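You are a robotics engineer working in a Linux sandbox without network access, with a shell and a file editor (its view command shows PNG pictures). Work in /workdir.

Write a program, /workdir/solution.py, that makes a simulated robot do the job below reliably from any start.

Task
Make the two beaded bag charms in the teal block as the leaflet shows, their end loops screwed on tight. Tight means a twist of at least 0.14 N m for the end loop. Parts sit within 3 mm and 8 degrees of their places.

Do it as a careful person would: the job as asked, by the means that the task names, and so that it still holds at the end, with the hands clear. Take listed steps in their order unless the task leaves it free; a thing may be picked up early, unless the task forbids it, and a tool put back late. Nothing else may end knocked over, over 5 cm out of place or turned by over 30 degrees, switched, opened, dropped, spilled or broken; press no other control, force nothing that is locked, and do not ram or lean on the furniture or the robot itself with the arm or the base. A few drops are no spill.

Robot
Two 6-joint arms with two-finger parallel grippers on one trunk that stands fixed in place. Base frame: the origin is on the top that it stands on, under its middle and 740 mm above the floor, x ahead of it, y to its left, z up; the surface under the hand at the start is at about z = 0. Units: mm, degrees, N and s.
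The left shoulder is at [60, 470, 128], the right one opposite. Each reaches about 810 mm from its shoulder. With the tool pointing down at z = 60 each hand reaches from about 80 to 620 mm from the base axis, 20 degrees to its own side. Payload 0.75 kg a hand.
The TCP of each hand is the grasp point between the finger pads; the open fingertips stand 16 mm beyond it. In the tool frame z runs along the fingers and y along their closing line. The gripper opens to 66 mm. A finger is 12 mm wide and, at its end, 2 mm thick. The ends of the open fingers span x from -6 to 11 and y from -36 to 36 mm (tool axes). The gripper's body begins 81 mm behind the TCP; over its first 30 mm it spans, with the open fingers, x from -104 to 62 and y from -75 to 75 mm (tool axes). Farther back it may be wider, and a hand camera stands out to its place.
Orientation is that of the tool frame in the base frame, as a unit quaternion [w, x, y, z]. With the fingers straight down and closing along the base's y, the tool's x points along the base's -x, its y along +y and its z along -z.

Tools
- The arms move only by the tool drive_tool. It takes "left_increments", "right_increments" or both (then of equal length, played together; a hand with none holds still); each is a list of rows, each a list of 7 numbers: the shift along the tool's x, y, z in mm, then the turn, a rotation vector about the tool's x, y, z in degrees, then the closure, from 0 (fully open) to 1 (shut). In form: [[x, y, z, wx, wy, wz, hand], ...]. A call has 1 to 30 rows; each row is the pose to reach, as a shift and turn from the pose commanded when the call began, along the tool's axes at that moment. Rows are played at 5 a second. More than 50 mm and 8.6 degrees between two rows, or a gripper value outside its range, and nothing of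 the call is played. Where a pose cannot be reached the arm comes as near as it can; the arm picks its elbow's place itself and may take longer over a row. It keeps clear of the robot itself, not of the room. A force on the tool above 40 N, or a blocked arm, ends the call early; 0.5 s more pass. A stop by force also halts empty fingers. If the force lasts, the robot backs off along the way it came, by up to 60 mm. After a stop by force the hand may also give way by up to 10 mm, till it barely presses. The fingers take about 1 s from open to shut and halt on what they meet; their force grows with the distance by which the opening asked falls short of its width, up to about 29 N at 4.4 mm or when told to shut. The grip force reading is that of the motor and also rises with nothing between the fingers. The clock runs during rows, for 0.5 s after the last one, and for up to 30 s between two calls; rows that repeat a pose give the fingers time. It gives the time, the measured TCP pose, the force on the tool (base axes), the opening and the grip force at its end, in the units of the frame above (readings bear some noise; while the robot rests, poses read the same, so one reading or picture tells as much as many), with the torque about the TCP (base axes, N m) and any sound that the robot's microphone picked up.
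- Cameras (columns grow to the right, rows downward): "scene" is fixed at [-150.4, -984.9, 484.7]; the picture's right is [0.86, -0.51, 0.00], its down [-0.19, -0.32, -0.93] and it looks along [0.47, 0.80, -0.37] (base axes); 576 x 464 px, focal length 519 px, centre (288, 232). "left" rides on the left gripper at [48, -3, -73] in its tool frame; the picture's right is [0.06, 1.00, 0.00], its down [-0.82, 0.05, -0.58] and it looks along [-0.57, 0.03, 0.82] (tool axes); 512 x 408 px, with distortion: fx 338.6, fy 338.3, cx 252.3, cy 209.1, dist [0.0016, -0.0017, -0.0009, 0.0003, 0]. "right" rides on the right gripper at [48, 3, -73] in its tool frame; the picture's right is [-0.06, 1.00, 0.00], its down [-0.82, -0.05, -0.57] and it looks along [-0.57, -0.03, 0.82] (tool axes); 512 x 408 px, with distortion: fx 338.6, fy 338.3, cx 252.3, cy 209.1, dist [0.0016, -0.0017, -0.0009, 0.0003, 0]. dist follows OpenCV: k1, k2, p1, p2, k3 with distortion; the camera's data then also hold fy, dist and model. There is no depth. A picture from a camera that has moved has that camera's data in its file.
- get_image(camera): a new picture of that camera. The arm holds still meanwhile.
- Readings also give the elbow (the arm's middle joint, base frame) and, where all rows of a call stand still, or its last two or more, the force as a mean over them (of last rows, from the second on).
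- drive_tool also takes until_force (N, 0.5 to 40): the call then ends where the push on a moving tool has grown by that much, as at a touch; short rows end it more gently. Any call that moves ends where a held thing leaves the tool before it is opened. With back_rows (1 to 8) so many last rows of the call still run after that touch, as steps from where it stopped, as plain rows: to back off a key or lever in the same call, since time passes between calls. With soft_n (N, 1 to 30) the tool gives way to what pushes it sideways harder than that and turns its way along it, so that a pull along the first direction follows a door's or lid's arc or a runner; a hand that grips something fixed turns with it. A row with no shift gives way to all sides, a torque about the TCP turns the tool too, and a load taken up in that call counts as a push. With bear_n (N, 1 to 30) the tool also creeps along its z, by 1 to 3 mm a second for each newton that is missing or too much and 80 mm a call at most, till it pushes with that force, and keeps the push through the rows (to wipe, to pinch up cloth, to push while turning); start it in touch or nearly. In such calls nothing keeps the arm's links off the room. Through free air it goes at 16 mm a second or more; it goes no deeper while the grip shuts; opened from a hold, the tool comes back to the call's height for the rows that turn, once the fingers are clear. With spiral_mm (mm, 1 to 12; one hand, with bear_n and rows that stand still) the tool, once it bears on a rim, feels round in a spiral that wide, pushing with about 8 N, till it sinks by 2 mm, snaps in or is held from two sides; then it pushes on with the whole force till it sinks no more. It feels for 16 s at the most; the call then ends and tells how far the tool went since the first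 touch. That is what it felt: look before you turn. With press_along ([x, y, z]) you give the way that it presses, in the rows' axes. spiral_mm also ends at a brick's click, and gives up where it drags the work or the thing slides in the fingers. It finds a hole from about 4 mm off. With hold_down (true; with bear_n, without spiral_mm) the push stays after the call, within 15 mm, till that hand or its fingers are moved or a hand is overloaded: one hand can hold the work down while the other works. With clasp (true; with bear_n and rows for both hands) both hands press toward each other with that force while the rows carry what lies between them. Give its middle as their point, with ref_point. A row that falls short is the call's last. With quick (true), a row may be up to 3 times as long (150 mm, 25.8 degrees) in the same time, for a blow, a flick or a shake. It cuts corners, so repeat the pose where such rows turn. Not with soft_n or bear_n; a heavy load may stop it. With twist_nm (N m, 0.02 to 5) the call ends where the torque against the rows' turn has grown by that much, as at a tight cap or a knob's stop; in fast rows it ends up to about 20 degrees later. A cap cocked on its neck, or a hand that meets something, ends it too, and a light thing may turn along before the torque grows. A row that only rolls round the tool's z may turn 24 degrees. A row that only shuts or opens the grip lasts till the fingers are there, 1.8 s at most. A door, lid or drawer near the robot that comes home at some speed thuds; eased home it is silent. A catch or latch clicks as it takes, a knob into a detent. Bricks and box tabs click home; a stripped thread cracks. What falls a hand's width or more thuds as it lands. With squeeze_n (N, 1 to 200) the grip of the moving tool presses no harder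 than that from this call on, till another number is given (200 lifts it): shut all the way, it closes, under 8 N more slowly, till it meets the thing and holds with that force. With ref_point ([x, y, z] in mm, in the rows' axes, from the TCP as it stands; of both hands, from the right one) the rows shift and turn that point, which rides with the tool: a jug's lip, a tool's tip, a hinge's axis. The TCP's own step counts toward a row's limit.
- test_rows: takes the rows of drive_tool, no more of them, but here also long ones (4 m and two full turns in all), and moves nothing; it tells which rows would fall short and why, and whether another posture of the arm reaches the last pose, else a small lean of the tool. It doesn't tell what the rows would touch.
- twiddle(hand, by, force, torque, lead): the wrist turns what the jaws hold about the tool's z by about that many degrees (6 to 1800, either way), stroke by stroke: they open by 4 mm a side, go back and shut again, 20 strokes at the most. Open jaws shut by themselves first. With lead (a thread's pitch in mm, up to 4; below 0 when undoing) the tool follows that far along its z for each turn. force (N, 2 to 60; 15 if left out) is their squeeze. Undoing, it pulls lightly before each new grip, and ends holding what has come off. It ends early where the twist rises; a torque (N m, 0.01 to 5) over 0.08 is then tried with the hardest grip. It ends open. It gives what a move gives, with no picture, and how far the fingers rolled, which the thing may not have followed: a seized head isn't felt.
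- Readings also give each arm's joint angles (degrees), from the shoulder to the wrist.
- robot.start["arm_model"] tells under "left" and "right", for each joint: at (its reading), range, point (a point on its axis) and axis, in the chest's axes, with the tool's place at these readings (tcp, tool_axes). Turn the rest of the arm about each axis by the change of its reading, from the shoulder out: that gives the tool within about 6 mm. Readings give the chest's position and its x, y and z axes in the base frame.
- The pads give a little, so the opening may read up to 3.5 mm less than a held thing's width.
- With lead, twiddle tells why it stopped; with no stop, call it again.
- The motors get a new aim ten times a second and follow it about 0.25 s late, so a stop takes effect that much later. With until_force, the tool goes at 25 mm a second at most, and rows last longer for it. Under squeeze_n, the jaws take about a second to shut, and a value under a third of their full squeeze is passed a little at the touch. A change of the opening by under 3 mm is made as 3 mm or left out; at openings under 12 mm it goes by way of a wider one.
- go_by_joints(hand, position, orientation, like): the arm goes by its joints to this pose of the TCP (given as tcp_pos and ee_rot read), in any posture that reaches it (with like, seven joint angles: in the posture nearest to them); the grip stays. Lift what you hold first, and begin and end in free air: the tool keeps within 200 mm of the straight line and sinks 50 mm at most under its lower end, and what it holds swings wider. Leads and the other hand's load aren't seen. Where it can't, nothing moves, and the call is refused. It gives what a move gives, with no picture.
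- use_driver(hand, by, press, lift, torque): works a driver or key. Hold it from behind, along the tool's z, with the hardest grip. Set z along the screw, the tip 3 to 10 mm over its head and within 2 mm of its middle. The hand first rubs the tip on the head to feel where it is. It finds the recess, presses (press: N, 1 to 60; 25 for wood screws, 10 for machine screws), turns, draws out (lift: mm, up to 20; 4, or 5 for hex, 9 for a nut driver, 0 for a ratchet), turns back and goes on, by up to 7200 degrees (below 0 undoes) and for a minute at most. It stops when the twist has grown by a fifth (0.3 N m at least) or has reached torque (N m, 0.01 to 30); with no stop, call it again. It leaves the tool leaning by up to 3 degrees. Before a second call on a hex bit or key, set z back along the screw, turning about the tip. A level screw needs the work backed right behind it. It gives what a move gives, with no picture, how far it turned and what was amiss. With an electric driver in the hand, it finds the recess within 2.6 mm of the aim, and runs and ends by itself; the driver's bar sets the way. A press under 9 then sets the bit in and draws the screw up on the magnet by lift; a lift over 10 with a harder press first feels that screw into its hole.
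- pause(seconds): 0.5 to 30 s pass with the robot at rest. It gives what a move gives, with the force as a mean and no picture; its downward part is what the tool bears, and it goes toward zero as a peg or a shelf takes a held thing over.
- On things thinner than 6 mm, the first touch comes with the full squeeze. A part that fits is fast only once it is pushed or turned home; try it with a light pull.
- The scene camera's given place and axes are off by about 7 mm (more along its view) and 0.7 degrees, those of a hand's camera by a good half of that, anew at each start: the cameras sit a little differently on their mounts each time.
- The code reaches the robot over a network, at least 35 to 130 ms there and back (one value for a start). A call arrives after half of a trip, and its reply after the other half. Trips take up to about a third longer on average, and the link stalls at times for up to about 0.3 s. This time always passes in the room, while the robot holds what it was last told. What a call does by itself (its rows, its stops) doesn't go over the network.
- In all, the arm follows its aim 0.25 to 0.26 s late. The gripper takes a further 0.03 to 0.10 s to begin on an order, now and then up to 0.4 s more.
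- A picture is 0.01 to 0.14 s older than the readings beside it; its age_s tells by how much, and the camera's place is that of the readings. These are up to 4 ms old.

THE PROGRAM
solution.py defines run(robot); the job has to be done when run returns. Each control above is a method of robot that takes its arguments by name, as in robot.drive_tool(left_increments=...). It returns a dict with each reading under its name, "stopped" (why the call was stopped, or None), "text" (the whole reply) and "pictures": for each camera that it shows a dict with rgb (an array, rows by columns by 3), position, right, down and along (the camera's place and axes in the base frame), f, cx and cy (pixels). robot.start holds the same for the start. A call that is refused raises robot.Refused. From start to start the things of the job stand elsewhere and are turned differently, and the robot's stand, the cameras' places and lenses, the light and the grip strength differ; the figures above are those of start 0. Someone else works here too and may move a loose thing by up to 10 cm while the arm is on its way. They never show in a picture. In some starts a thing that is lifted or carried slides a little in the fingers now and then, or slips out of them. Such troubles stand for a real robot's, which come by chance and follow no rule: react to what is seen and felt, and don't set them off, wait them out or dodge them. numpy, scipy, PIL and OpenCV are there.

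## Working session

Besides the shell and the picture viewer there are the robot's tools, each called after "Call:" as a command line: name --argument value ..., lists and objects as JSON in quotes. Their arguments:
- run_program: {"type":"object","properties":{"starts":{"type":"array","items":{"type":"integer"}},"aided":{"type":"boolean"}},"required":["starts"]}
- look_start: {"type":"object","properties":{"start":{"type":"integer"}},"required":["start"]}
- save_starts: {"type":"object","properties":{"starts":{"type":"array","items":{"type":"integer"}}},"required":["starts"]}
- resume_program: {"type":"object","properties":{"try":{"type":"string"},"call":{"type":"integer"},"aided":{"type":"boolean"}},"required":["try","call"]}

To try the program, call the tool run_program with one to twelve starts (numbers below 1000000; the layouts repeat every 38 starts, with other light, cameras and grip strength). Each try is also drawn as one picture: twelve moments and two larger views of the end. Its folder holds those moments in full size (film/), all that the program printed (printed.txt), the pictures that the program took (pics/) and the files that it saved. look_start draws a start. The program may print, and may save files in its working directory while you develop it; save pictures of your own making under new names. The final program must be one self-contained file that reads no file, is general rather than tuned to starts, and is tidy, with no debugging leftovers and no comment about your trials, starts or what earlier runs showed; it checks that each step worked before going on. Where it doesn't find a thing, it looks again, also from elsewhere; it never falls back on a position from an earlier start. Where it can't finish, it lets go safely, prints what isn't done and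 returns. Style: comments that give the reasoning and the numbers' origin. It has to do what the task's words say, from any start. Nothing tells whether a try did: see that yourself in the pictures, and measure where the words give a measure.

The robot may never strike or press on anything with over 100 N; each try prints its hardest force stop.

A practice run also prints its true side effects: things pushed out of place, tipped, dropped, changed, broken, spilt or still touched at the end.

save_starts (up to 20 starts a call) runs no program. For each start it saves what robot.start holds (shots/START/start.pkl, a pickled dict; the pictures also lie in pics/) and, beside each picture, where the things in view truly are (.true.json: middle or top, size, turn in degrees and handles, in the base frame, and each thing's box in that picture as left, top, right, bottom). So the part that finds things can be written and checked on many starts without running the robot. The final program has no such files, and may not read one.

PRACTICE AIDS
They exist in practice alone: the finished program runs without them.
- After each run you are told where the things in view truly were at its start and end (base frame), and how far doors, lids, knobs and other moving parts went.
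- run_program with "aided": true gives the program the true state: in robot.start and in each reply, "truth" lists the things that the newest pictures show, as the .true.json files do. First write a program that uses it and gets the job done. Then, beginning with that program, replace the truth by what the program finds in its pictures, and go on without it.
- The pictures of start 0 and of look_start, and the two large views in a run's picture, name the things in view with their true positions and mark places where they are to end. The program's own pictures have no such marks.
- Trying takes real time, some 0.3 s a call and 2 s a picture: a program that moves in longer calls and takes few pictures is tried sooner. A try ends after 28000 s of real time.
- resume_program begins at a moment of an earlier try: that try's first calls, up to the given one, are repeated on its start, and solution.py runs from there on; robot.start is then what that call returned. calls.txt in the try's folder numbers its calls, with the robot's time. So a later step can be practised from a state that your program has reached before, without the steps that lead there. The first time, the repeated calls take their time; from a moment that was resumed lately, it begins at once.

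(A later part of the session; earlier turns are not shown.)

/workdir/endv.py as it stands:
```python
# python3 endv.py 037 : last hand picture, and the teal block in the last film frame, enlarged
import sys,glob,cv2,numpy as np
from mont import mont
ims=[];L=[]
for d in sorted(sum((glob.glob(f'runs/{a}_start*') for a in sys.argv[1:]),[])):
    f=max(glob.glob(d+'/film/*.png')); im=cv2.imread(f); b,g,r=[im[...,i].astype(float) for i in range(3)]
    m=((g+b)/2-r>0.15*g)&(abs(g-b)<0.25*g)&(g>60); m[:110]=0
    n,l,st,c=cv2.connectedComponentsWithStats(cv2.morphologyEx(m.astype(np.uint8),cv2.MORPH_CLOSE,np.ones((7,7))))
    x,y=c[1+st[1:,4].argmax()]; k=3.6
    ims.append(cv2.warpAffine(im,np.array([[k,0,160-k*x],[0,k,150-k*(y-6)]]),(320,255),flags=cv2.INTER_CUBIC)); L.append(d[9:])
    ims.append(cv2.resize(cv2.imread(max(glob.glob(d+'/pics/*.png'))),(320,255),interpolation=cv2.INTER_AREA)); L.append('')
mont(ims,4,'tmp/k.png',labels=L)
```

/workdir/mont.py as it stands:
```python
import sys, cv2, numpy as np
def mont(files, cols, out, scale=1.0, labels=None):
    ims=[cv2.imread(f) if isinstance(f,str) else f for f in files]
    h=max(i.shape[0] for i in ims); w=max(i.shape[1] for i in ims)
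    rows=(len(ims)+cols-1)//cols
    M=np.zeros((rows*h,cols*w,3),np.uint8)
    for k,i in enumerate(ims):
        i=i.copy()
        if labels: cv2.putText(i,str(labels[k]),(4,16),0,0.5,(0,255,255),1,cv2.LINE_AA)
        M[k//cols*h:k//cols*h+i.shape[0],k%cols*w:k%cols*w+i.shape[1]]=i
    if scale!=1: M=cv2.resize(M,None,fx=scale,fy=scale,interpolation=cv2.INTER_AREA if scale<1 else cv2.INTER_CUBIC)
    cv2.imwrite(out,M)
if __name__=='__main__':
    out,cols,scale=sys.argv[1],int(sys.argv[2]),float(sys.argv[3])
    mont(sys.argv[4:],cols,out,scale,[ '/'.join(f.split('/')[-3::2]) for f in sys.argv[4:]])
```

View /workdir/tmp/k.png

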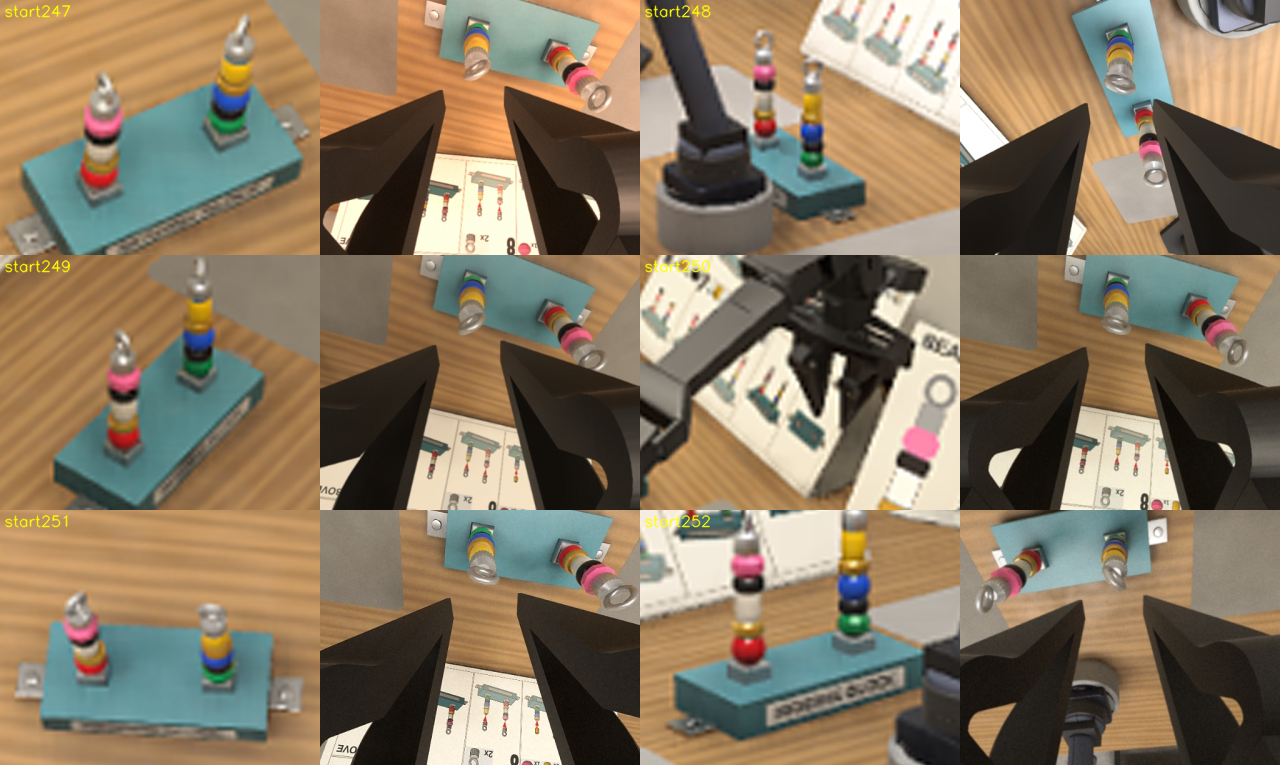

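Call:
run_program --starts '[253,254,256,257,259,260]'

```text
start 253: the program ran to its end; ended at 1027 s after 672 calls; force stops 0; side effects: none; picture: runs/047_start253/film.png
truly, at the start (base frame, mm): charm bar middle [217.0, 149.0, 49.0], turned -76.0 degrees; round bead middle [336.0, -27.0, 9.0], turned 167.0 degrees; flat bead middle [108.0, -277.0, 5.0], turned -50.0 degrees; long bead middle [132.0, 30.0, 10.0], turned -154.0 degrees; flat bead middle [399.0, -249.0, 5.0], turned -163.0 degrees; faceted bead middle [68.0, -56.0, 8.0], turned 17.0 degrees; charm bar middle [331.0, -222.0, 49.0], turned -90.0 degrees; faceted bead middle [287.0, -200.0, 8.0], turned -66.0 degrees; flat bead middle [171.0, 123.0, 5.0], turned -106.0 degrees; round bead middle [378.0, 116.0, 9.0], turned -107.0 degrees; flat bead middle [428.0, 12.0, 5.0], turned -178.0 degrees; long bead middle [287.0, -376.0, 10.0], turned 72.0 degrees; end loop middle [210.0, 243.0, 8.0], turned -13.0 degrees; end loop middle [185.0, -197.0, 8.0], turned -12.0 degrees; leaflet middle [563.0, 36.0, 133.0], turned -91.0 degrees; bead pattern card middle [456.0, -468.0, 133.0], turned -113.0 degrees
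truly, at the end (base frame, mm): charm bar middle [260.0, 2.0, 63.0], turned -92.0 degrees; round bead middle [259.0, 2.0, 43.0], turned 119.0 degrees; flat bead middle [260.0, -82.0, 80.0], turned -148.0 degrees; long bead middle [259.0, 2.0, 71.0], turned 132.0 degrees; flat bead middle [260.0, -82.0, 53.0], turned -159.0 degrees; faceted bead middle [259.0, 2.0, 97.0], turned -50.0 degrees; charm bar middle [260.0, -82.0, 63.0], turned -2.0 degrees; faceted bead middle [260.0, -81.0, 41.0], turned -77.0 degrees; flat bead middle [260.0, 3.0, 85.0], turned -108.0 degrees; round bead middle [260.0, -81.0, 67.0], turned 73.0 degrees; flat bead middle [260.0, 2.0, 56.0], turned 95.0 degrees; long bead middle [260.0, -82.0, 95.0], turned -170.0 degrees; end loop middle [261.0, 2.0, 121.0], turned 23.0 degrees; end loop middle [261.0, -82.0, 121.0], turned -29.0 degrees; bead pattern card middle [456.0, -468.0, 133.0], turned -113.0 degrees; sign post middle [303.0, -783.0, 103.0], turned 90.0 degrees
Both charms stand in the block, with their end loops tight.

start 254: the program ran to its end; ended at 907 s after 595 calls; force stops 0; side effects: none; picture: runs/047_start254/film.png
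truly, at the start (base frame, mm): charm bar middle [412.0, 114.0, 49.0], turned -66.0 degrees; round bead middle [369.0, -29.0, 9.0], turned -92.0 degrees; flat bead middle [251.0, -211.0, 5.0], turned 55.0 degrees; long bead middle [190.0, 170.0, 10.0], turned 84.0 degrees; flat bead middle [117.0, -153.0, 5.0], turned -53.0 degrees; faceted bead middle [340.0, 131.0, 8.0], turned 44.0 degrees; charm bar middle [199.0, -121.0, 49.0], turned -90.0 degrees; faceted bead middle [378.0, -238.0, 8.0], turned 12.0 degrees; flat bead middle [27.0, 211.0, 5.0], turned -57.0 degrees; round bead middle [161.0, 71.0, 9.0], turned 106.0 degrees; flat bead middle [380.0, -68.0, 5.0], turned 4.0 degrees; long bead middle [359.0, 39.0, 10.0], turned 175.0 degrees; end loop middle [307.0, 313.0, 8.0], turned 175.0 degrees; end loop middle [210.0, -163.0, 8.0], turned -61.0 degrees; leaflet middle [555.0, 14.0, 133.0], turned -90.0 degrees
truly, at the end (base frame, mm): charm bar middle [260.0, 52.0, 63.0], turned -92.0 degrees; round bead middle [260.0, 51.0, 43.0], turned -15.0 degrees; flat bead middle [260.0, -32.0, 80.0], turned 67.0 degrees; long bead middle [259.0, 52.0, 71.0], turned 56.0 degrees; flat bead middle [260.0, -32.0, 53.0], turned -65.0 degrees; faceted bead middle [260.0, 51.0, 97.0], turned -128.0 degrees; charm bar middle [260.0, -32.0, 63.0], turned -92.0 degrees; faceted bead middle [260.0, -32.0, 41.0], turned 34.0 degrees; flat bead middle [259.0, 52.0, 85.0], turned -135.0 degrees; round bead middle [260.0, -32.0, 67.0], turned 164.0 degrees; flat bead middle [260.0, 51.0, 56.0], turned 130.0 degrees; long bead middle [260.0, -32.0, 95.0], turned -120.0 degrees; end loop middle [261.0, 52.0, 121.0], turned -30.0 degrees; end loop middle [261.0, -32.0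, 121.0], turned -41.0 degrees; bead pattern card middle [468.0, -424.0, 133.0], turned -114.0 degrees
Both charms stand in the block, with their end loops tight.

start 256: the program ran to its end; ended at 1016 s after 669 calls; force stops 0; side effects: none; picture: runs/047_start256/film.png
truly, at the start (base frame, mm): charm bar middle [392.0, -61.0, 49.0], turned -65.0 degrees; flat bead middle [315.0, -418.0, 5.0], turned -74.0 degrees; long bead middle [180.0, 28.0, 10.0], turned 127.0 degrees; flat bead middle [215.0, -414.0, 5.0], turned -3.0 degrees; faceted bead middle [334.0, 216.0, 8.0], turned 126.0 degrees; charm bar middle [300.0, -238.0, 49.0], turned -64.0 degrees; faceted bead middle [421.0, -276.0, 8.0], turned 32.0 degrees; flat bead middle [380.0, 90.0, 5.0], turned 62.0 degrees; round bead middle [248.0, 86.0, 9.0], turned 42.0 degrees; flat bead middle [259.0, -298.0, 5.0], turned 180.0 degrees; long bead middle [262.0, -418.0, 10.0], turned -32.0 degrees; end loop middle [372.0, -177.0, 8.0], turned 163.0 degrees; leaflet middle [555.0, -63.0, 133.0], turned -90.0 degrees; bead pattern card middle [540.0, -458.0, 133.0], turned -80.0 degrees
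truly, at the end (base frame, mm): charm bar middle [260.0, -48.0, 63.0], turned -3.0 degrees; round bead middle [261.0, -48.0, 43.0], turned 49.0 degrees; flat bead middle [261.0, -132.0, 80.0], turned -27.0 degrees; long bead middle [261.0, -48.0, 71.0], turned 47.0 degrees; flat bead middle [260.0, -132.0, 53.0], turned 139.0 degrees; faceted bead middle [260.0, -48.0, 97.0], turned -139.0 degrees; charm bar middle [260.0, -132.0, 63.0], turned -92.0 degrees; faceted bead middle [260.0, -132.0, 41.0], turned -4.0 degrees; flat bead middle [261.0, -48.0, 85.0], turned -179.0 degrees; round bead middle [261.0, -132.0, 67.0], turned 168.0 degrees; flat bead middle [260.0, -49.0, 56.0], turned 129.0 degrees; long bead middle [261.0, -132.0, 95.0], turned 4.0 degrees; end loop middle [259.0, -48.0, 121.0], turned -162.0 degrees; end loop middle [260.0, -133.0, 121.0], turned -91.0 degrees; round stone middle [270.0, 505.0, 8.0], turned -90.0 degrees; oval stone middle [205.0, 510.0, 8.0], turned -65.0 degrees
Both charms stand in the block, with their end loops tight.

start 257: the program ran to its end; ended at 933 s after 592 calls; force stops 0; side effects: none; picture: runs/047_start257/film.png
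truly, at the start (base frame, mm): charm bar middle [286.0, 48.0, 49.0], turned -88.0 degrees; round bead middle [82.0, 275.0, 9.0], turned 16.0 degrees; flat bead middle [218.0, -181.0, 5.0], turned -133.0 degrees; long bead middle [205.0, 269.0, 10.0], turned -113.0 degrees; flat bead middle [363.0, -206.0, 5.0], turned 158.0 degrees; faceted bead middle [22.0, 157.0, 8.0], turned -173.0 degrees; charm bar middle [161.0, -251.0, 49.0], turned -94.0 degrees; faceted bead middle [95.0, -294.0, 8.0], turned 77.0 degrees; flat bead middle [247.0, 96.0, 5.0], turned -64.0 degrees; round bead middle [354.0, 139.0, 9.0], turned -92.0 degrees; flat bead middle [145.0, -63.0, 5.0], turned -79.0 degrees; long bead middle [291.0, -8.0, 10.0], turned 99.0 degrees; end loop middle [332.0, 194.0, 8.0], turned 121.0 degrees; end loop middle [323.0, -163.0, 8.0], turned -101.0 degrees; leaflet middle [502.0, -44.0, 133.0], turned -87.0 degrees; round stone middle [220.0, 555.0, 8.0], turned -90.0 degrees
truly, at the end (base frame, mm): charm bar middle [210.0, 2.0, 63.0], turned -92.0 degrees; round bead middle [210.0, 2.0, 43.0], turned 18.0 degrees; long bead middle [210.0, 2.0, 71.0], turned -132.0 degrees; faceted bead middle [210.0, 2.0, 97.0], turned 161.0 degrees; charm bar middle [210.0, -82.0, 63.0], turned -93.0 degrees; faceted bead middle [209.0, -82.0, 41.0], turned 58.0 degrees; flat bead middle [210.0, 2.0, 85.0], turned -77.0 degrees; flat bead middle [210.0, 2.0, 56.0], turned -102.0 degrees; end loop middle [211.0, 1.0, 121.0], turned -55.0 degrees; end loop middle [211.0, -83.0, 121.0], turned -50.0 degrees; bead pattern card middle [448.0, -475.0, 133.0], turned -55.0 degrees; round stone middle [220.0, 555.0, 8.0], turned -90.0 degrees; oval stone middle [155.0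, 560.0, 8.0], turned -65.0 degrees
Both charms stand in the block, with their end loops tight.

start 259: the program ran to its end; ended at 1042 s after 659 calls; force stops 0; side effects: none; picture: runs/047_start259/film.png
truly, at the start (base frame, mm): charm bar middle [472.0, -45.0, 49.0], turned -67.0 degrees; round bead middle [380.0, 53.0, 9.0], turned 134.0 degrees; flat bead middle [355.0, -334.0, 5.0], turned 9.0 degrees; long bead middle [209.0, 149.0, 10.0], turned 47.0 degrees; flat bead middle [389.0, -448.0, 5.0], turned -175.0 degrees; faceted bead middle [330.0, 84.0, 8.0], turned 103.0 degrees; charm bar middle [392.0, -237.0, 49.0], turned -98.0 degrees; faceted bead middle [281.0, -203.0, 8.0], turned 174.0 degrees; flat bead middle [426.0, 153.0, 5.0], turned -178.0 degrees; round bead middle [370.0, 223.0, 9.0], turned -11.0 degrees; flat bead middle [437.0, -90.0, 5.0], turned 152.0 degrees; long bead middle [467.0, -193.0, 10.0], turned -39.0 degrees; end loop middle [209.0, -71.0, 8.0], turned 177.0 degrees; end loop middle [267.0, -409.0, 8.0], turned 129.0 degrees; leaflet middle [641.0, 6.0, 133.0], turned -88.0 degrees; round stone middle [370.0, 505.0, 8.0], turned -90.0 degrees
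truly, at the end (base frame, mm): charm bar middle [360.0, -48.0, 63.0], turned -2.0 degrees; round bead middle [360.0, -48.0, 43.0], turned 161.0 degrees; flat bead middle [360.0, -132.0, 80.0], turned 34.0 degrees; flat bead middle [361.0, -132.0, 53.0], turned -127.0 degrees; faceted bead middle [360.0, -48.0, 97.0], turned 43.0 degrees; charm bar middle [360.0, -132.0, 63.0], turned -2.0 degrees; faceted bead middle [360.0, -132.0, 41.0], turned 173.0 degrees; round bead middle [360.0, -132.0, 67.0], turned 33.0 degrees; flat bead middle [361.0, -48.0, 56.0], turned 151.0 degrees; long bead middle [360.0, -132.0, 95.0], turned -32.0 degrees; end loop middle [359.0, -48.0, 121.0], turned -173.0 degrees; end loop middle [360.0, -133.0, 121.0], turned -93.0 degrees; oval stone middle [305.0, 510.0, 8.0], turned -65.0 degrees; round stone middle [370.0, 505.0, 8.0], turned -90.0 degrees; bead pattern card middle [614.0, -490.0, 133.0], turned -54.0 degrees
Both charms stand in the block, with their end loops tight.

start 260: the program ran to its end; ended at 1039 s after 659 calls; force stops 0; side effects: none; picture: runs/047_start260/film.png
truly, at the start (base frame, mm): charm bar middle [330.0, 130.0, 49.0], turned -129.0 degrees; round bead middle [410.0, 148.0, 9.0], turned -97.0 degrees; flat bead middle [435.0, -237.0, 5.0], turned -170.0 degrees; long bead middle [153.0, 2.0, 10.0], turned 169.0 degrees; flat bead middle [439.0, -161.0, 5.0], turned -48.0 degrees; faceted bead middle [362.0, 46.0, 8.0], turned 6.0 degrees; charm bar middle [340.0, -240.0, 49.0], turned -76.0 degrees; faceted bead middle [251.0, -264.0, 8.0], turned 141.0 degrees; flat bead middle [409.0, 41.0, 5.0], turned -165.0 degrees; round bead middle [470.0, -92.0, 9.0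], turned -9.0 degrees; flat bead middle [278.0, -432.0, 5.0], turned -67.0 degrees; long bead middle [254.0, -63.0, 10.0], turned 67.0 degrees; end loop middle [319.0, 240.0, 8.0], turned 130.0 degrees; end loop middle [219.0, -390.0, 8.0], turned 163.0 degrees; leaflet middle [659.0, -59.0, 133.0], turned -90.0 degrees; bead pattern card middle [627.0, -424.0, 133.0], turned -109.0 degrees
truly, at the end (base frame, mm): charm bar middle [360.0, -48.0, 63.0], turned -92.0 degrees; round bead middle [360.0, -48.0, 43.0], turned -45.0 degrees; flat bead middle [360.0, -48.0, 56.0], turned 121.0 degrees; long bead middle [360.0, -49.0, 71.0], turned 75.0 degrees; flat bead middle [360.0, -132.0, 53.0], turned -37.0 degrees; faceted bead middle [359.0, -48.0, 97.0], turned 52.0 degrees; charm bar middle [360.0, -132.0, 63.0], turned -1.0 degrees; faceted bead middle [360.0, -132.0, 41.0], turned 120.0 degrees; flat bead middle [360.0, -48.0, 85.0], turned 154.0 degrees; round bead middle [360.0, -132.0, 67.0], turned -11.0 degrees; flat bead middle [360.0, -132.0, 80.0], turned -99.0 degrees; long bead middle [360.0, -132.0, 95.0], turned 165.0 degrees; end loop middle [361.0, -49.0, 121.0], turned -42.0 degrees; end loop middle [360.0, -133.0, 121.0], turned -103.0 degrees; oval stone middle [305.0, 510.0, 8.0], turned -65.0 degrees; round stone middle [370.0, 505.0, 8.0], turned -90.0 degrees
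Both charms stand in the block, with their end loops tight.
```

```bash
cd /workdir && python3 endv.py 047; wc -l solution.py
```

```text
2003 solution.py
```

View /workdir/tmp/k.png

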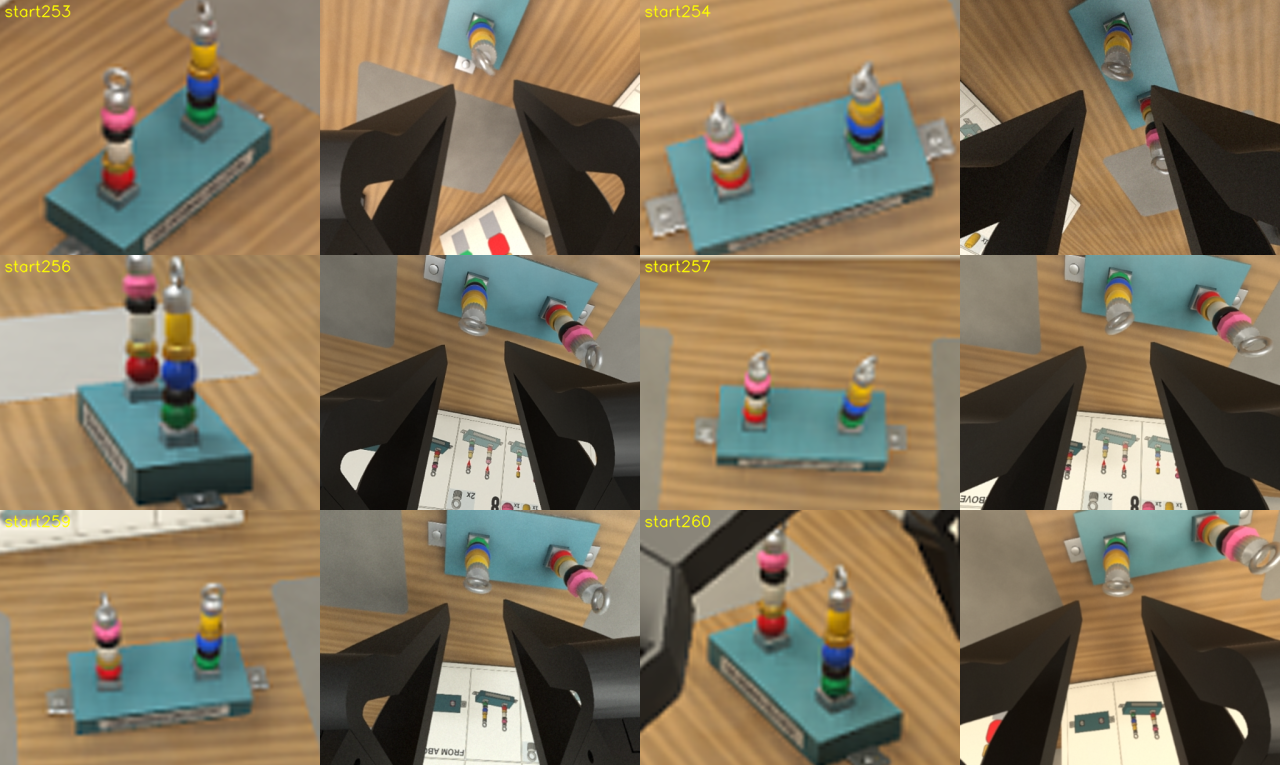

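```bash
cd /workdir && ls runs/047_start253 && tail -30 runs/047_start253/calls.txt | cut -c1-260
```

```text
calls.txt
film
film.png
pics
printed.txt
solution.py
643 987.9 s drive_tool
644 989.3 s drive_tool
645 990.1 s drive_tool
646 991.9 s drive_tool
647 992.8 s drive_tool
648 993.6 s drive_tool
649 994.8 s drive_tool
650 996.3 s drive_tool
651 997.3 s drive_tool
652 998.1 s drive_tool
653 998.9 s drive_tool
654 1000.3 s drive_tool
655 1001.0 s drive_tool
656 1002.0 s drive_tool
657 1003.0 s drive_tool
658 1004.0 s drive_tool
659 1005.7 s drive_tool
660 1007.5 s drive_tool
661 1009.3 s drive_tool
662 1011.1 s drive_tool
663 1012.9 s drive_tool
664 1014.7 s drive_tool
665 1016.5 s drive_tool
666 1018.2 s drive_tool
667 1019.2 s drive_tool
668 1020.0 s drive_tool
669 1021.2 s drive_tool
670 1022.8 s drive_tool
671 1022.8 s get_image
672 1026.9 s drive_tool
```

```bash
cd /workdir && sed -n 1,420p solution.py
```

```text
"""Make the two beaded bag charms in the teal block.

The arms' readings are some degrees off, so both arms first calibrate themselves
on the block with their hand cameras. The parts are then found by matching their
outlines, and each one is looked at again from close by, taken, stood upright if
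it lies, seen in the fingers, put in its place and seen there. The end loops are
turned stroke by stroke until the wrist feels that they are tight.

Units are mm, degrees, N and N m. A pose is a place p and a matrix of axes R.
"""

import contextlib
import itertools

import cv2
import numpy as np
from scipy import ndimage
from scipy.optimize import least_squares

# ---------------------------------------------------------------- geometry

X, Y, Z = np.eye(3)


def turn(vector):
    """Rotation matrix of a rotation vector in degrees."""
    return cv2.Rodrigues(np.radians(np.asarray(vector, float)))[0]


def turn_of(R):
    """Rotation vector in degrees of a rotation matrix (exact for tiny turns too)."""
    skew = np.array([R[2, 1] - R[1, 2], R[0, 2] - R[2, 0], R[1, 0] - R[0, 1]]) / 2
    sin, cos = np.linalg.norm(skew), (np.trace(R) - 1) / 2
    if cos < -0.9:
        return np.degrees(cv2.Rodrigues(R)[0].ravel())
    return np.degrees(skew * (np.arctan2(sin, cos) / sin if sin > 1e-9 else 1))


def unit(v):
    return v / np.maximum(np.linalg.norm(v, axis=-1, keepdims=True), 1e-9)


def norm(v):
    return float(np.linalg.norm(v))


def swing(a, b):
    """The least rotation that takes the unit vector a to b."""
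    return turn(unit(np.cross(a, b)) * np.degrees(np.arccos(np.clip(a @ b, -1, 1))))


def wrap(angle, period=360):
    return (angle + period / 2) % period - period / 2


def bearing(v):
    return float(np.degrees(np.arctan2(v[1], v[0])))


def heading(angle):
    return turn(Z * angle)[:, 0]


def at_height(p, z):
    return np.array([p[0], p[1], z], float)


def facing(yaw, lean=0.0):
    """Tool axes with the fingers down and the hand camera looking toward `yaw`.

    A positive lean swings the fingertips toward `yaw`, which lowers the camera.
    """
    return turn(Z * yaw) @ turn(-Y * lean) @ np.diag([-1.0, 1.0, -1.0])


# -------------------------------------------------------------- kinematics

# Link lengths and joint ranges are those of robot.start["arm_model"], turned
# back to zero angles. The left arm reads its three roll joints mirrored.
SHOULDER = {"left": np.array([60.0, 470, 128]), "right": np.array([60.0, -470, 128])}
MIRROR = {"left": np.array([-1, 1, 1, -1, 1, -1]), "right": np.ones(6)}
AXES = np.array([Z, Y, Y, Z, Y, Z])
LINKS = np.array([[0, 0, 0], [0, 0, 0], [59.55, 0, 300], [0, 0, 0], [0, 0, 300], [0, 0, 0]])
HAND_LENGTH = 199.8
# Kept inside the true ranges, and clear of the stretched elbow and the straight
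# wrist, where small steps of the tool need large steps of the joints. The robot
# folds its elbow to 157 degrees at most, to keep the wrist off the upper arm.
LOWEST = np.array([-170, -95, 24, -150, 14, -168])
HIGHEST = np.array([170, 66, 152, 150, 122, 168])


def forward(side, q):
    """TCP place, tool axes, and the joints' places and axes for the angles q."""
    p, R, places, axes = SHOULDER[side], np.eye(3), [], []
    for link, axis, angle in zip(LINKS, AXES, q):
        p = p + R @ link
        places.append(p)
        axes.append(R @ axis)
        R = R @ turn(axis * angle)
    return p + R[:, 2] * HAND_LENGTH, R, np.array(places), np.array(axes)


def jacobian(side, q):
    """Shift (mm) and turn (degrees) of the TCP for a degree of each joint."""
    p, _, places, axes = forward(side, q)
    return np.vstack([np.radians(np.cross(axes, p - places)).T, axes.T])


def inverse(side, p, R):
    """Joint angles with the elbow up; a pose too far away gives the stretched arm."""
    wrist = p - R[:, 2] * HAND_LENGTH - SHOULDER[side]
    upper, fore, far = norm(LINKS[2]), norm(LINKS[4]), norm(wrist)
    slope = np.arctan2(norm(wrist[:2]), wrist[2])

    def corner(a, b):
        return np.arccos(np.clip((a * a + far * far - b * b) / (2 * a * far), -1, 1))

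    shoulder = np.degrees(slope - corner(upper, fore) - np.arctan2(LINKS[2][0], LINKS[2][2]))
    forearm = np.degrees(slope + corner(fore, upper))
    W = (turn(Z * bearing(wrist)) @ turn(Y * forearm)).T @ R
    return np.array([bearing(wrist), shoulder, forearm - shoulder, bearing(W[:2, 2]),
                     np.degrees(np.arccos(np.clip(W[2, 2], -1, 1))), bearing([-W[2, 0], W[2, 1]])])


def slack(q):
    """Degrees that the joints have left to their nearest limit; below 0 out of reach."""
    return float(min(np.min(q - LOWEST), np.min(HIGHEST - q)))


# ---------------------------------------------------------------- pictures

def sample(image, points):
    points = np.asarray(points, np.float32)
    flat = points.reshape(-1, points.shape[-2], 2)
    values = cv2.remap(image, flat[..., 0], flat[..., 1], cv2.INTER_LINEAR, borderMode=cv2.BORDER_REPLICATE)
    return values.reshape(points.shape[:-1] + image.shape[2:])


class View:
    """An undistorted picture, with the place and axes of the camera that took it."""

    def __init__(self, picture, q=None):
        self.focal = np.array([picture["f"], picture.get("fy", picture["f"])])
        self.centre = np.array([picture["cx"], picture["cy"]])
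        K = np.diag([*self.focal, 1.0])
        K[:2, 2] = self.centre
        self.size = np.array(picture["rgb"].shape[1::-1])
        maps = cv2.initUndistortRectifyMap(K, np.array(picture.get("dist", np.zeros(5))), None, K,
                                           tuple(self.size), cv2.CV_32FC2)[0]
        self.rgb = cv2.GaussianBlur(sample(picture["rgb"].astype(np.float32), maps), (0, 0), 0.6)
        self.place = np.array(picture["position"], float)
        u, _, vt = np.linalg.svd(np.column_stack([picture[k] for k in ("right", "down", "along")]))
        self.axes = u @ vt
        self.q, self.sighting = q, None

    def project(self, points, pose=None):
        place, axes = pose or (self.place, self.axes)
        local = (np.asarray(points, float) - place) @ axes
        return self.centre + self.focal * local[..., :2] / np.maximum(local[..., 2:], 1.0)

    def ray(self, pixels):
        flat = (np.asarray(pixels, float) - self.centre) / self.focal
        return np.concatenate([flat, np.ones_like(flat[..., :1])], -1) @ self.axes.T

    def on_level(self, pixels, z):
        """Where the pixels' rays meet the level plane at height z."""
        ray = self.ray(pixels)
        return self.place + ray * (z - self.place[2]) / np.minimum(ray[..., 2:], -0.02)

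    def scale(self, point):
        """Pixels per millimetre at a point."""
        return self.focal[0] / max((point - self.place) @ self.axes[:, 2], 1.0)

    def mask_fingers(self):
        free = np.pad(np.ones(self.size[::-1] - 2, np.uint8), 1)
        for side in (1, -1):
            corners = self.project((FINGER + Y * self.width / 2) * [1, side, 1], self.arm.mount)
            cv2.fillConvexPoly(free, cv2.convexHull(corners.astype(np.int32)), 0)
        self.room = cv2.distanceTransform(free, cv2.DIST_L2, 3)

    def shows(self, pixels, margin=3):
        """Which pixels lie this far inside the picture and off the fingers."""
        columns, rows = np.moveaxis(np.clip(np.round(pixels), 0, self.size - 1).astype(int), -1, 0)
        return self.room[rows, columns] >= margin

    def moved(self, x):
        """The camera's pose after a shift x[:3] and a turn x[3:] in its own axes."""
        return self.place + self.axes @ x[:3], self.axes @ turn(x[3:6])

    def profiles(self, pixels, normals, offsets):
        """Colours along each normal, averaged a little along the edge."""
        along = normals[:, ::-1] * [1, -1]
        return np.mean([sample(self.rgb, (pixels + k * along)[:, None] + offsets[:, None] * normals[:, None])
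                        for k in (-1.2, 0, 1.2)], axis=0)


def peak(score, offsets):
    """Place (between the samples) and height of each row's greatest score."""
    rows, i = np.arange(len(score)), np.clip(score.argmax(1), 1, score.shape[1] - 2)
    before, top, after = score[rows, i - 1], score[rows, i], score[rows, i + 1]
    shift = np.clip(0.5 * (before - after) / np.minimum(before - 2 * top + after, -1e-6), -1, 1)
    inner = (top >= before) & (top >= after)
    return offsets[i] + shift * (offsets[1] - offsets[0]), np.where(inner, top, 0)


def robust_fit(residuals, x, prior, noise, rounds=4):
    """Gauss-Newton fit that discounts outliers; prior(x) is in units of its own spread.

    Gives the parameters and the information that the residuals alone hold on them.
    """
    steps = np.eye(len(x)) * 1e-3
    for _ in range(rounds):
        r, s = residuals(x) / noise, prior(x)
        J = np.column_stack([residuals(x + d) / noise - r for d in steps]) * 1e3
        S = np.column_stack([prior(x + d) - s for d in steps]) * 1e3
        weighted = J.T / (1 + (r / 2) ** 2)
        x = x - np.linalg.solve(weighted @ J + S.T @ S, weighted @ r + S.T @ s)
    return x, weighted @ J


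# --------------------------------------------------------------- the block

# Measured from many hand-camera views, with the beads' known places as the scale.
BLOCK_HALF = np.array([35.0, 75.0])
BLOCK_TOP = 24.0
SOCKET_HALF = 10.5
SOCKET_Y = {"left": 42.0, "right": -42.0}


def rectangle(centre, half, spacing):
    """Points round a level rectangle at the block's top, and their outward normals."""
    points, normals = [], []
    for axis, sign in itertools.product((0, 1), (1, -1)):
        length = half[1 - axis] - 2
        for t in np.linspace(-length, length, int(2 * length / spacing) + 1):
            normal = np.eye(3)[axis] * sign
            points.append(at_height(centre, BLOCK_TOP) + normal * half[axis] + np.eye(3)[1 - axis] * t)
            normals.append(normal)
    return np.array(points), np.array(normals)


def tealness(rgb):
    return np.clip(((rgb[..., 1] + rgb[..., 2]) / 2 - rgb[..., 0]) / (rgb[..., 1] + 8) / 0.15, 0, 1)


def rough_block(view):
    """Middle and yaw of the teal patch that has the block's size, or None."""
    _, g, b = np.moveaxis(view.rgb, -1, 0)
    teal = (tealness(view.rgb) > 0.6) & (np.abs(g - b) < 0.3 * g) & (g > 35)
    labels = ndimage.label(ndimage.binary_opening(teal, iterations=2))[0]
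    for i in np.argsort(-np.bincount(labels.ravel())[1:])[:3] + 1:
        patch = labels == i
        patch &= g > 0.6 * np.median(g[patch])          # the top without the darker sides
        pixels = np.argwhere(patch)[:, ::-1]
        middle, size, angle = cv2.minAreaRect(view.on_level(pixels, BLOCK_TOP)[:, :2].astype(np.float32))
        if view.shows(pixels, 6).all() and np.all(np.abs(np.sort(size) / (2 * BLOCK_HALF) - 1) < 0.22):
            return np.array([*middle, wrap(angle + (90 if size[0] > size[1] else 0), 180)])
    return None


def block_points(block, local):
    return np.asarray(local, float) @ turn(Z * block[2]).T + at_height(block, 0)


def fit_block(view, block, empty, reaches, spread, share):
    """Move the view's camera until the block's top edges match the picture.

    `empty` names the sockets without a bar, `reaches` are the search widths in
    pixels, and `spread` tells how far the camera may be off (mm, degrees). Gives the
    information on the camera's pose, or None if less than `share` of the edges agree.
    """
    outlines = [rectangle((0, 0), BLOCK_HALF, 3.0)]
    for name in empty:
        points, normals = rectangle((0, SOCKET_Y[name]), (SOCKET_HALF, SOCKET_HALF), 2.0)
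        outlines.append((points, -normals))
    points = block_points(block, np.vstack([o[0] for o in outlines]))
    outward = np.vstack([o[1] for o in outlines]) @ turn(Z * block[2]).T

    def prior(x):
        return x / np.repeat(spread, 3)

    x = np.zeros(6)
    for reach in reaches:
        pose = view.moved(x)
        pixels = view.project(points, pose)
        normals = unit(view.project(points + np.cross(outward, Z), pose) - pixels)[:, ::-1] * [1, -1]
        normals *= np.sign(np.sum((view.project(points + outward, pose) - pixels) * normals, 1))[:, None]
        offsets = np.arange(-reach - 2.5, reach + 2.6, 0.5)
        colours = view.profiles(pixels, normals, offsets)
        # Leaving the teal top, green and blue drop: onto the wood, a side, or into a socket.
        drop = (colours[:, 3:-7] - colours[:, 7:-3]) @ [-0.3, 0.4, 1.0]
        shift, strength = peak(drop * tealness(colours[:, :-10]), offsets[5:-5])
        good = (strength > 6) & view.shows(pixels)
        if good.sum() < 25:
            return None
        edges = (pixels + shift[:, None] * normals)[good]

        def residuals(x):
            return np.sum((view.project(points[good], view.moved(x)) - edges) * normals[good], 1)

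        x, information = robust_fit(residuals, x, prior, max(0.3, reach / 8))
    agree = np.sum(np.abs(residuals(x)) < 0.8)
    if agree < 40 or agree < share * view.shows(pixels).sum():
        return None
    view.place, view.axes = view.moved(x)
    return information


# ----------------------------------------------------------- the fingertips

# The end of a finger's pad runs from x = -1.6 to 8.9 mm at z = 16 mm (tool axes):
# both fingers' corners triangulated, and averaged over many camera mountings.
TIP_Z, TIP_NEAR, TIP_FAR = 16.0, 8.9, -1.6
PAD_X = (TIP_NEAR + TIP_FAR) / 2
# Corners of a finger and its carriage, with y counted from the pad.
FINGER = np.array([[TIP_FAR, 0, TIP_Z], [TIP_NEAR, 0, TIP_Z], [TIP_NEAR, 2, TIP_Z], [24, 24, -45],
                   [-12, 1, -60], [20, 60, -48], [-12, 60, -60]])


def see_fingertips(views):
    """Innermost column and top row of each open finger, from views with changing backgrounds."""
    grey = np.percentile([v.rgb.max(2) for v in views], 75, axis=0).astype(np.float32)
    fine, found = 4, []
    for columns, inward in ((slice(80, 200), 1), (slice(320, 440), -1)):
        window = cv2.resize(grey[90:215, columns], None, fx=fine, fy=fine)
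        dark = window < np.mean(np.percentile(window, [4, 60]))
        labels = ndimage.label(ndimage.binary_opening(dark))[0]
        rows, cols = np.nonzero(labels == np.bincount(labels[labels > 0]).argmax())
        inner = cols.max() + 1 if inward > 0 else cols.min()
        found += [columns.start + inner / fine - 0.5, 90 + rows.min() / fine - 0.5]
    return np.array(found)


# ---------------------------------------------------------------- the arms

OPENING = 66.0
# Fitted to 600 approaches in free air, in degrees: how far each joint sags for a mm of
# lever, its friction, and the friction that each degree of sag adds. 0.6 mm is left over.
GIVE = np.array([0, 0.002, 0.00148, 0.0077, 0.005, 0])
FRICTION = np.array([0.134, 0.171, 0.304, 0.134, 0.185, 0.141])
LOAD_FRICTION = np.array([0, 0.544, 0.235, 0.13, 0.13, 0])
ROLL_STIFFNESS = 0.14       # N m for each degree that the last joint trails, by the torque readings


def from_quaternion(quaternion):
    w, vector = quaternion[0], np.array(quaternion[1:], float)
    return turn(unit(vector) * 2 * np.degrees(np.arctan2(norm(vector), w)))


def to_quaternion(R):
    vector = turn_of(R)
    half = np.radians(norm(vector)) / 2
    return [float(v) for v in (np.cos(half), *(unit(vector) * np.sin(half)))]


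class Trouble(Exception):
    """A step went wrong in a way that another try may mend."""


class Link:
    """The robot, with its newest readings."""

    def __init__(self, robot):
        self.robot, self.readings = robot, robot.start

    def call(self, name, **arguments):
        reply = getattr(self.robot, name)(**arguments)
        if "left_tcp_pos" in reply:
            self.readings = reply
        return reply


class Arm:
    """One arm in true coordinates: its readings plus the calibrated joint offsets."""

    def __init__(self, link, side):
        self.link, self.side = link, side
        self.closure = 0.0
        self.held = None                            # the part in the fingers, in tool axes
        self.aim = self.read_pose()                 # the commanded pose, in the readings' terms
        self.lens = View(link.robot.start["pictures"][side])
        p, R = self.aim
        self.given_mount = R.T @ (self.lens.place - p), R.T @ self.lens.axes
        self.correct(np.zeros(12))
        self.open_width, self.fingertips = self.read("width"), None
        self.lens.arm, self.lens.width = self, self.open_width
        self.lens.mask_fingers()

    def correct(self, errors):
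        self.errors, self.offsets = errors, errors[:6]
        self.mount = self.given_mount[0] + errors[6:9], self.given_mount[1] @ turn(errors[9:])

    def read(self, name):
        return self.link.readings[f"{self.side}_{name}"]

    def read_pose(self):
        return np.array(self.read("tcp_pos"), float), from_quaternion(self.read("ee_rot"))

    def joints(self):
        """The read joint angles; the read pose gives them more finely than their own readings."""
        q = np.delete(self.read("joint angles"), 2) * MIRROR[self.side]
        p, R = self.read_pose()
        for _ in range(2):
            now, axes = forward(self.side, q)[:2]
            weights = np.repeat([1, 2.0], 3)
            J = jacobian(self.side, q) * weights[:, None]
            q = q + np.linalg.solve(J.T @ J + 0.5 * np.eye(6), J.T @ (np.r_[p - now, turn_of(R @ axes.T)] * weights))
        return q

    def pose(self):
        return forward(self.side, self.joints() + self.offsets)[:2]

    def solve(self, p, R):
        """The joint readings at which the tool truly has this pose."""
        return inverse(self.side, p, R) - self.offsets

    def look(self):
        view = View(self.link.call("get_image", camera=self.side)["pictures"][self.side], self.joints())
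        view.arm, view.width = self, self.read("width")
        self.locate(view)
```

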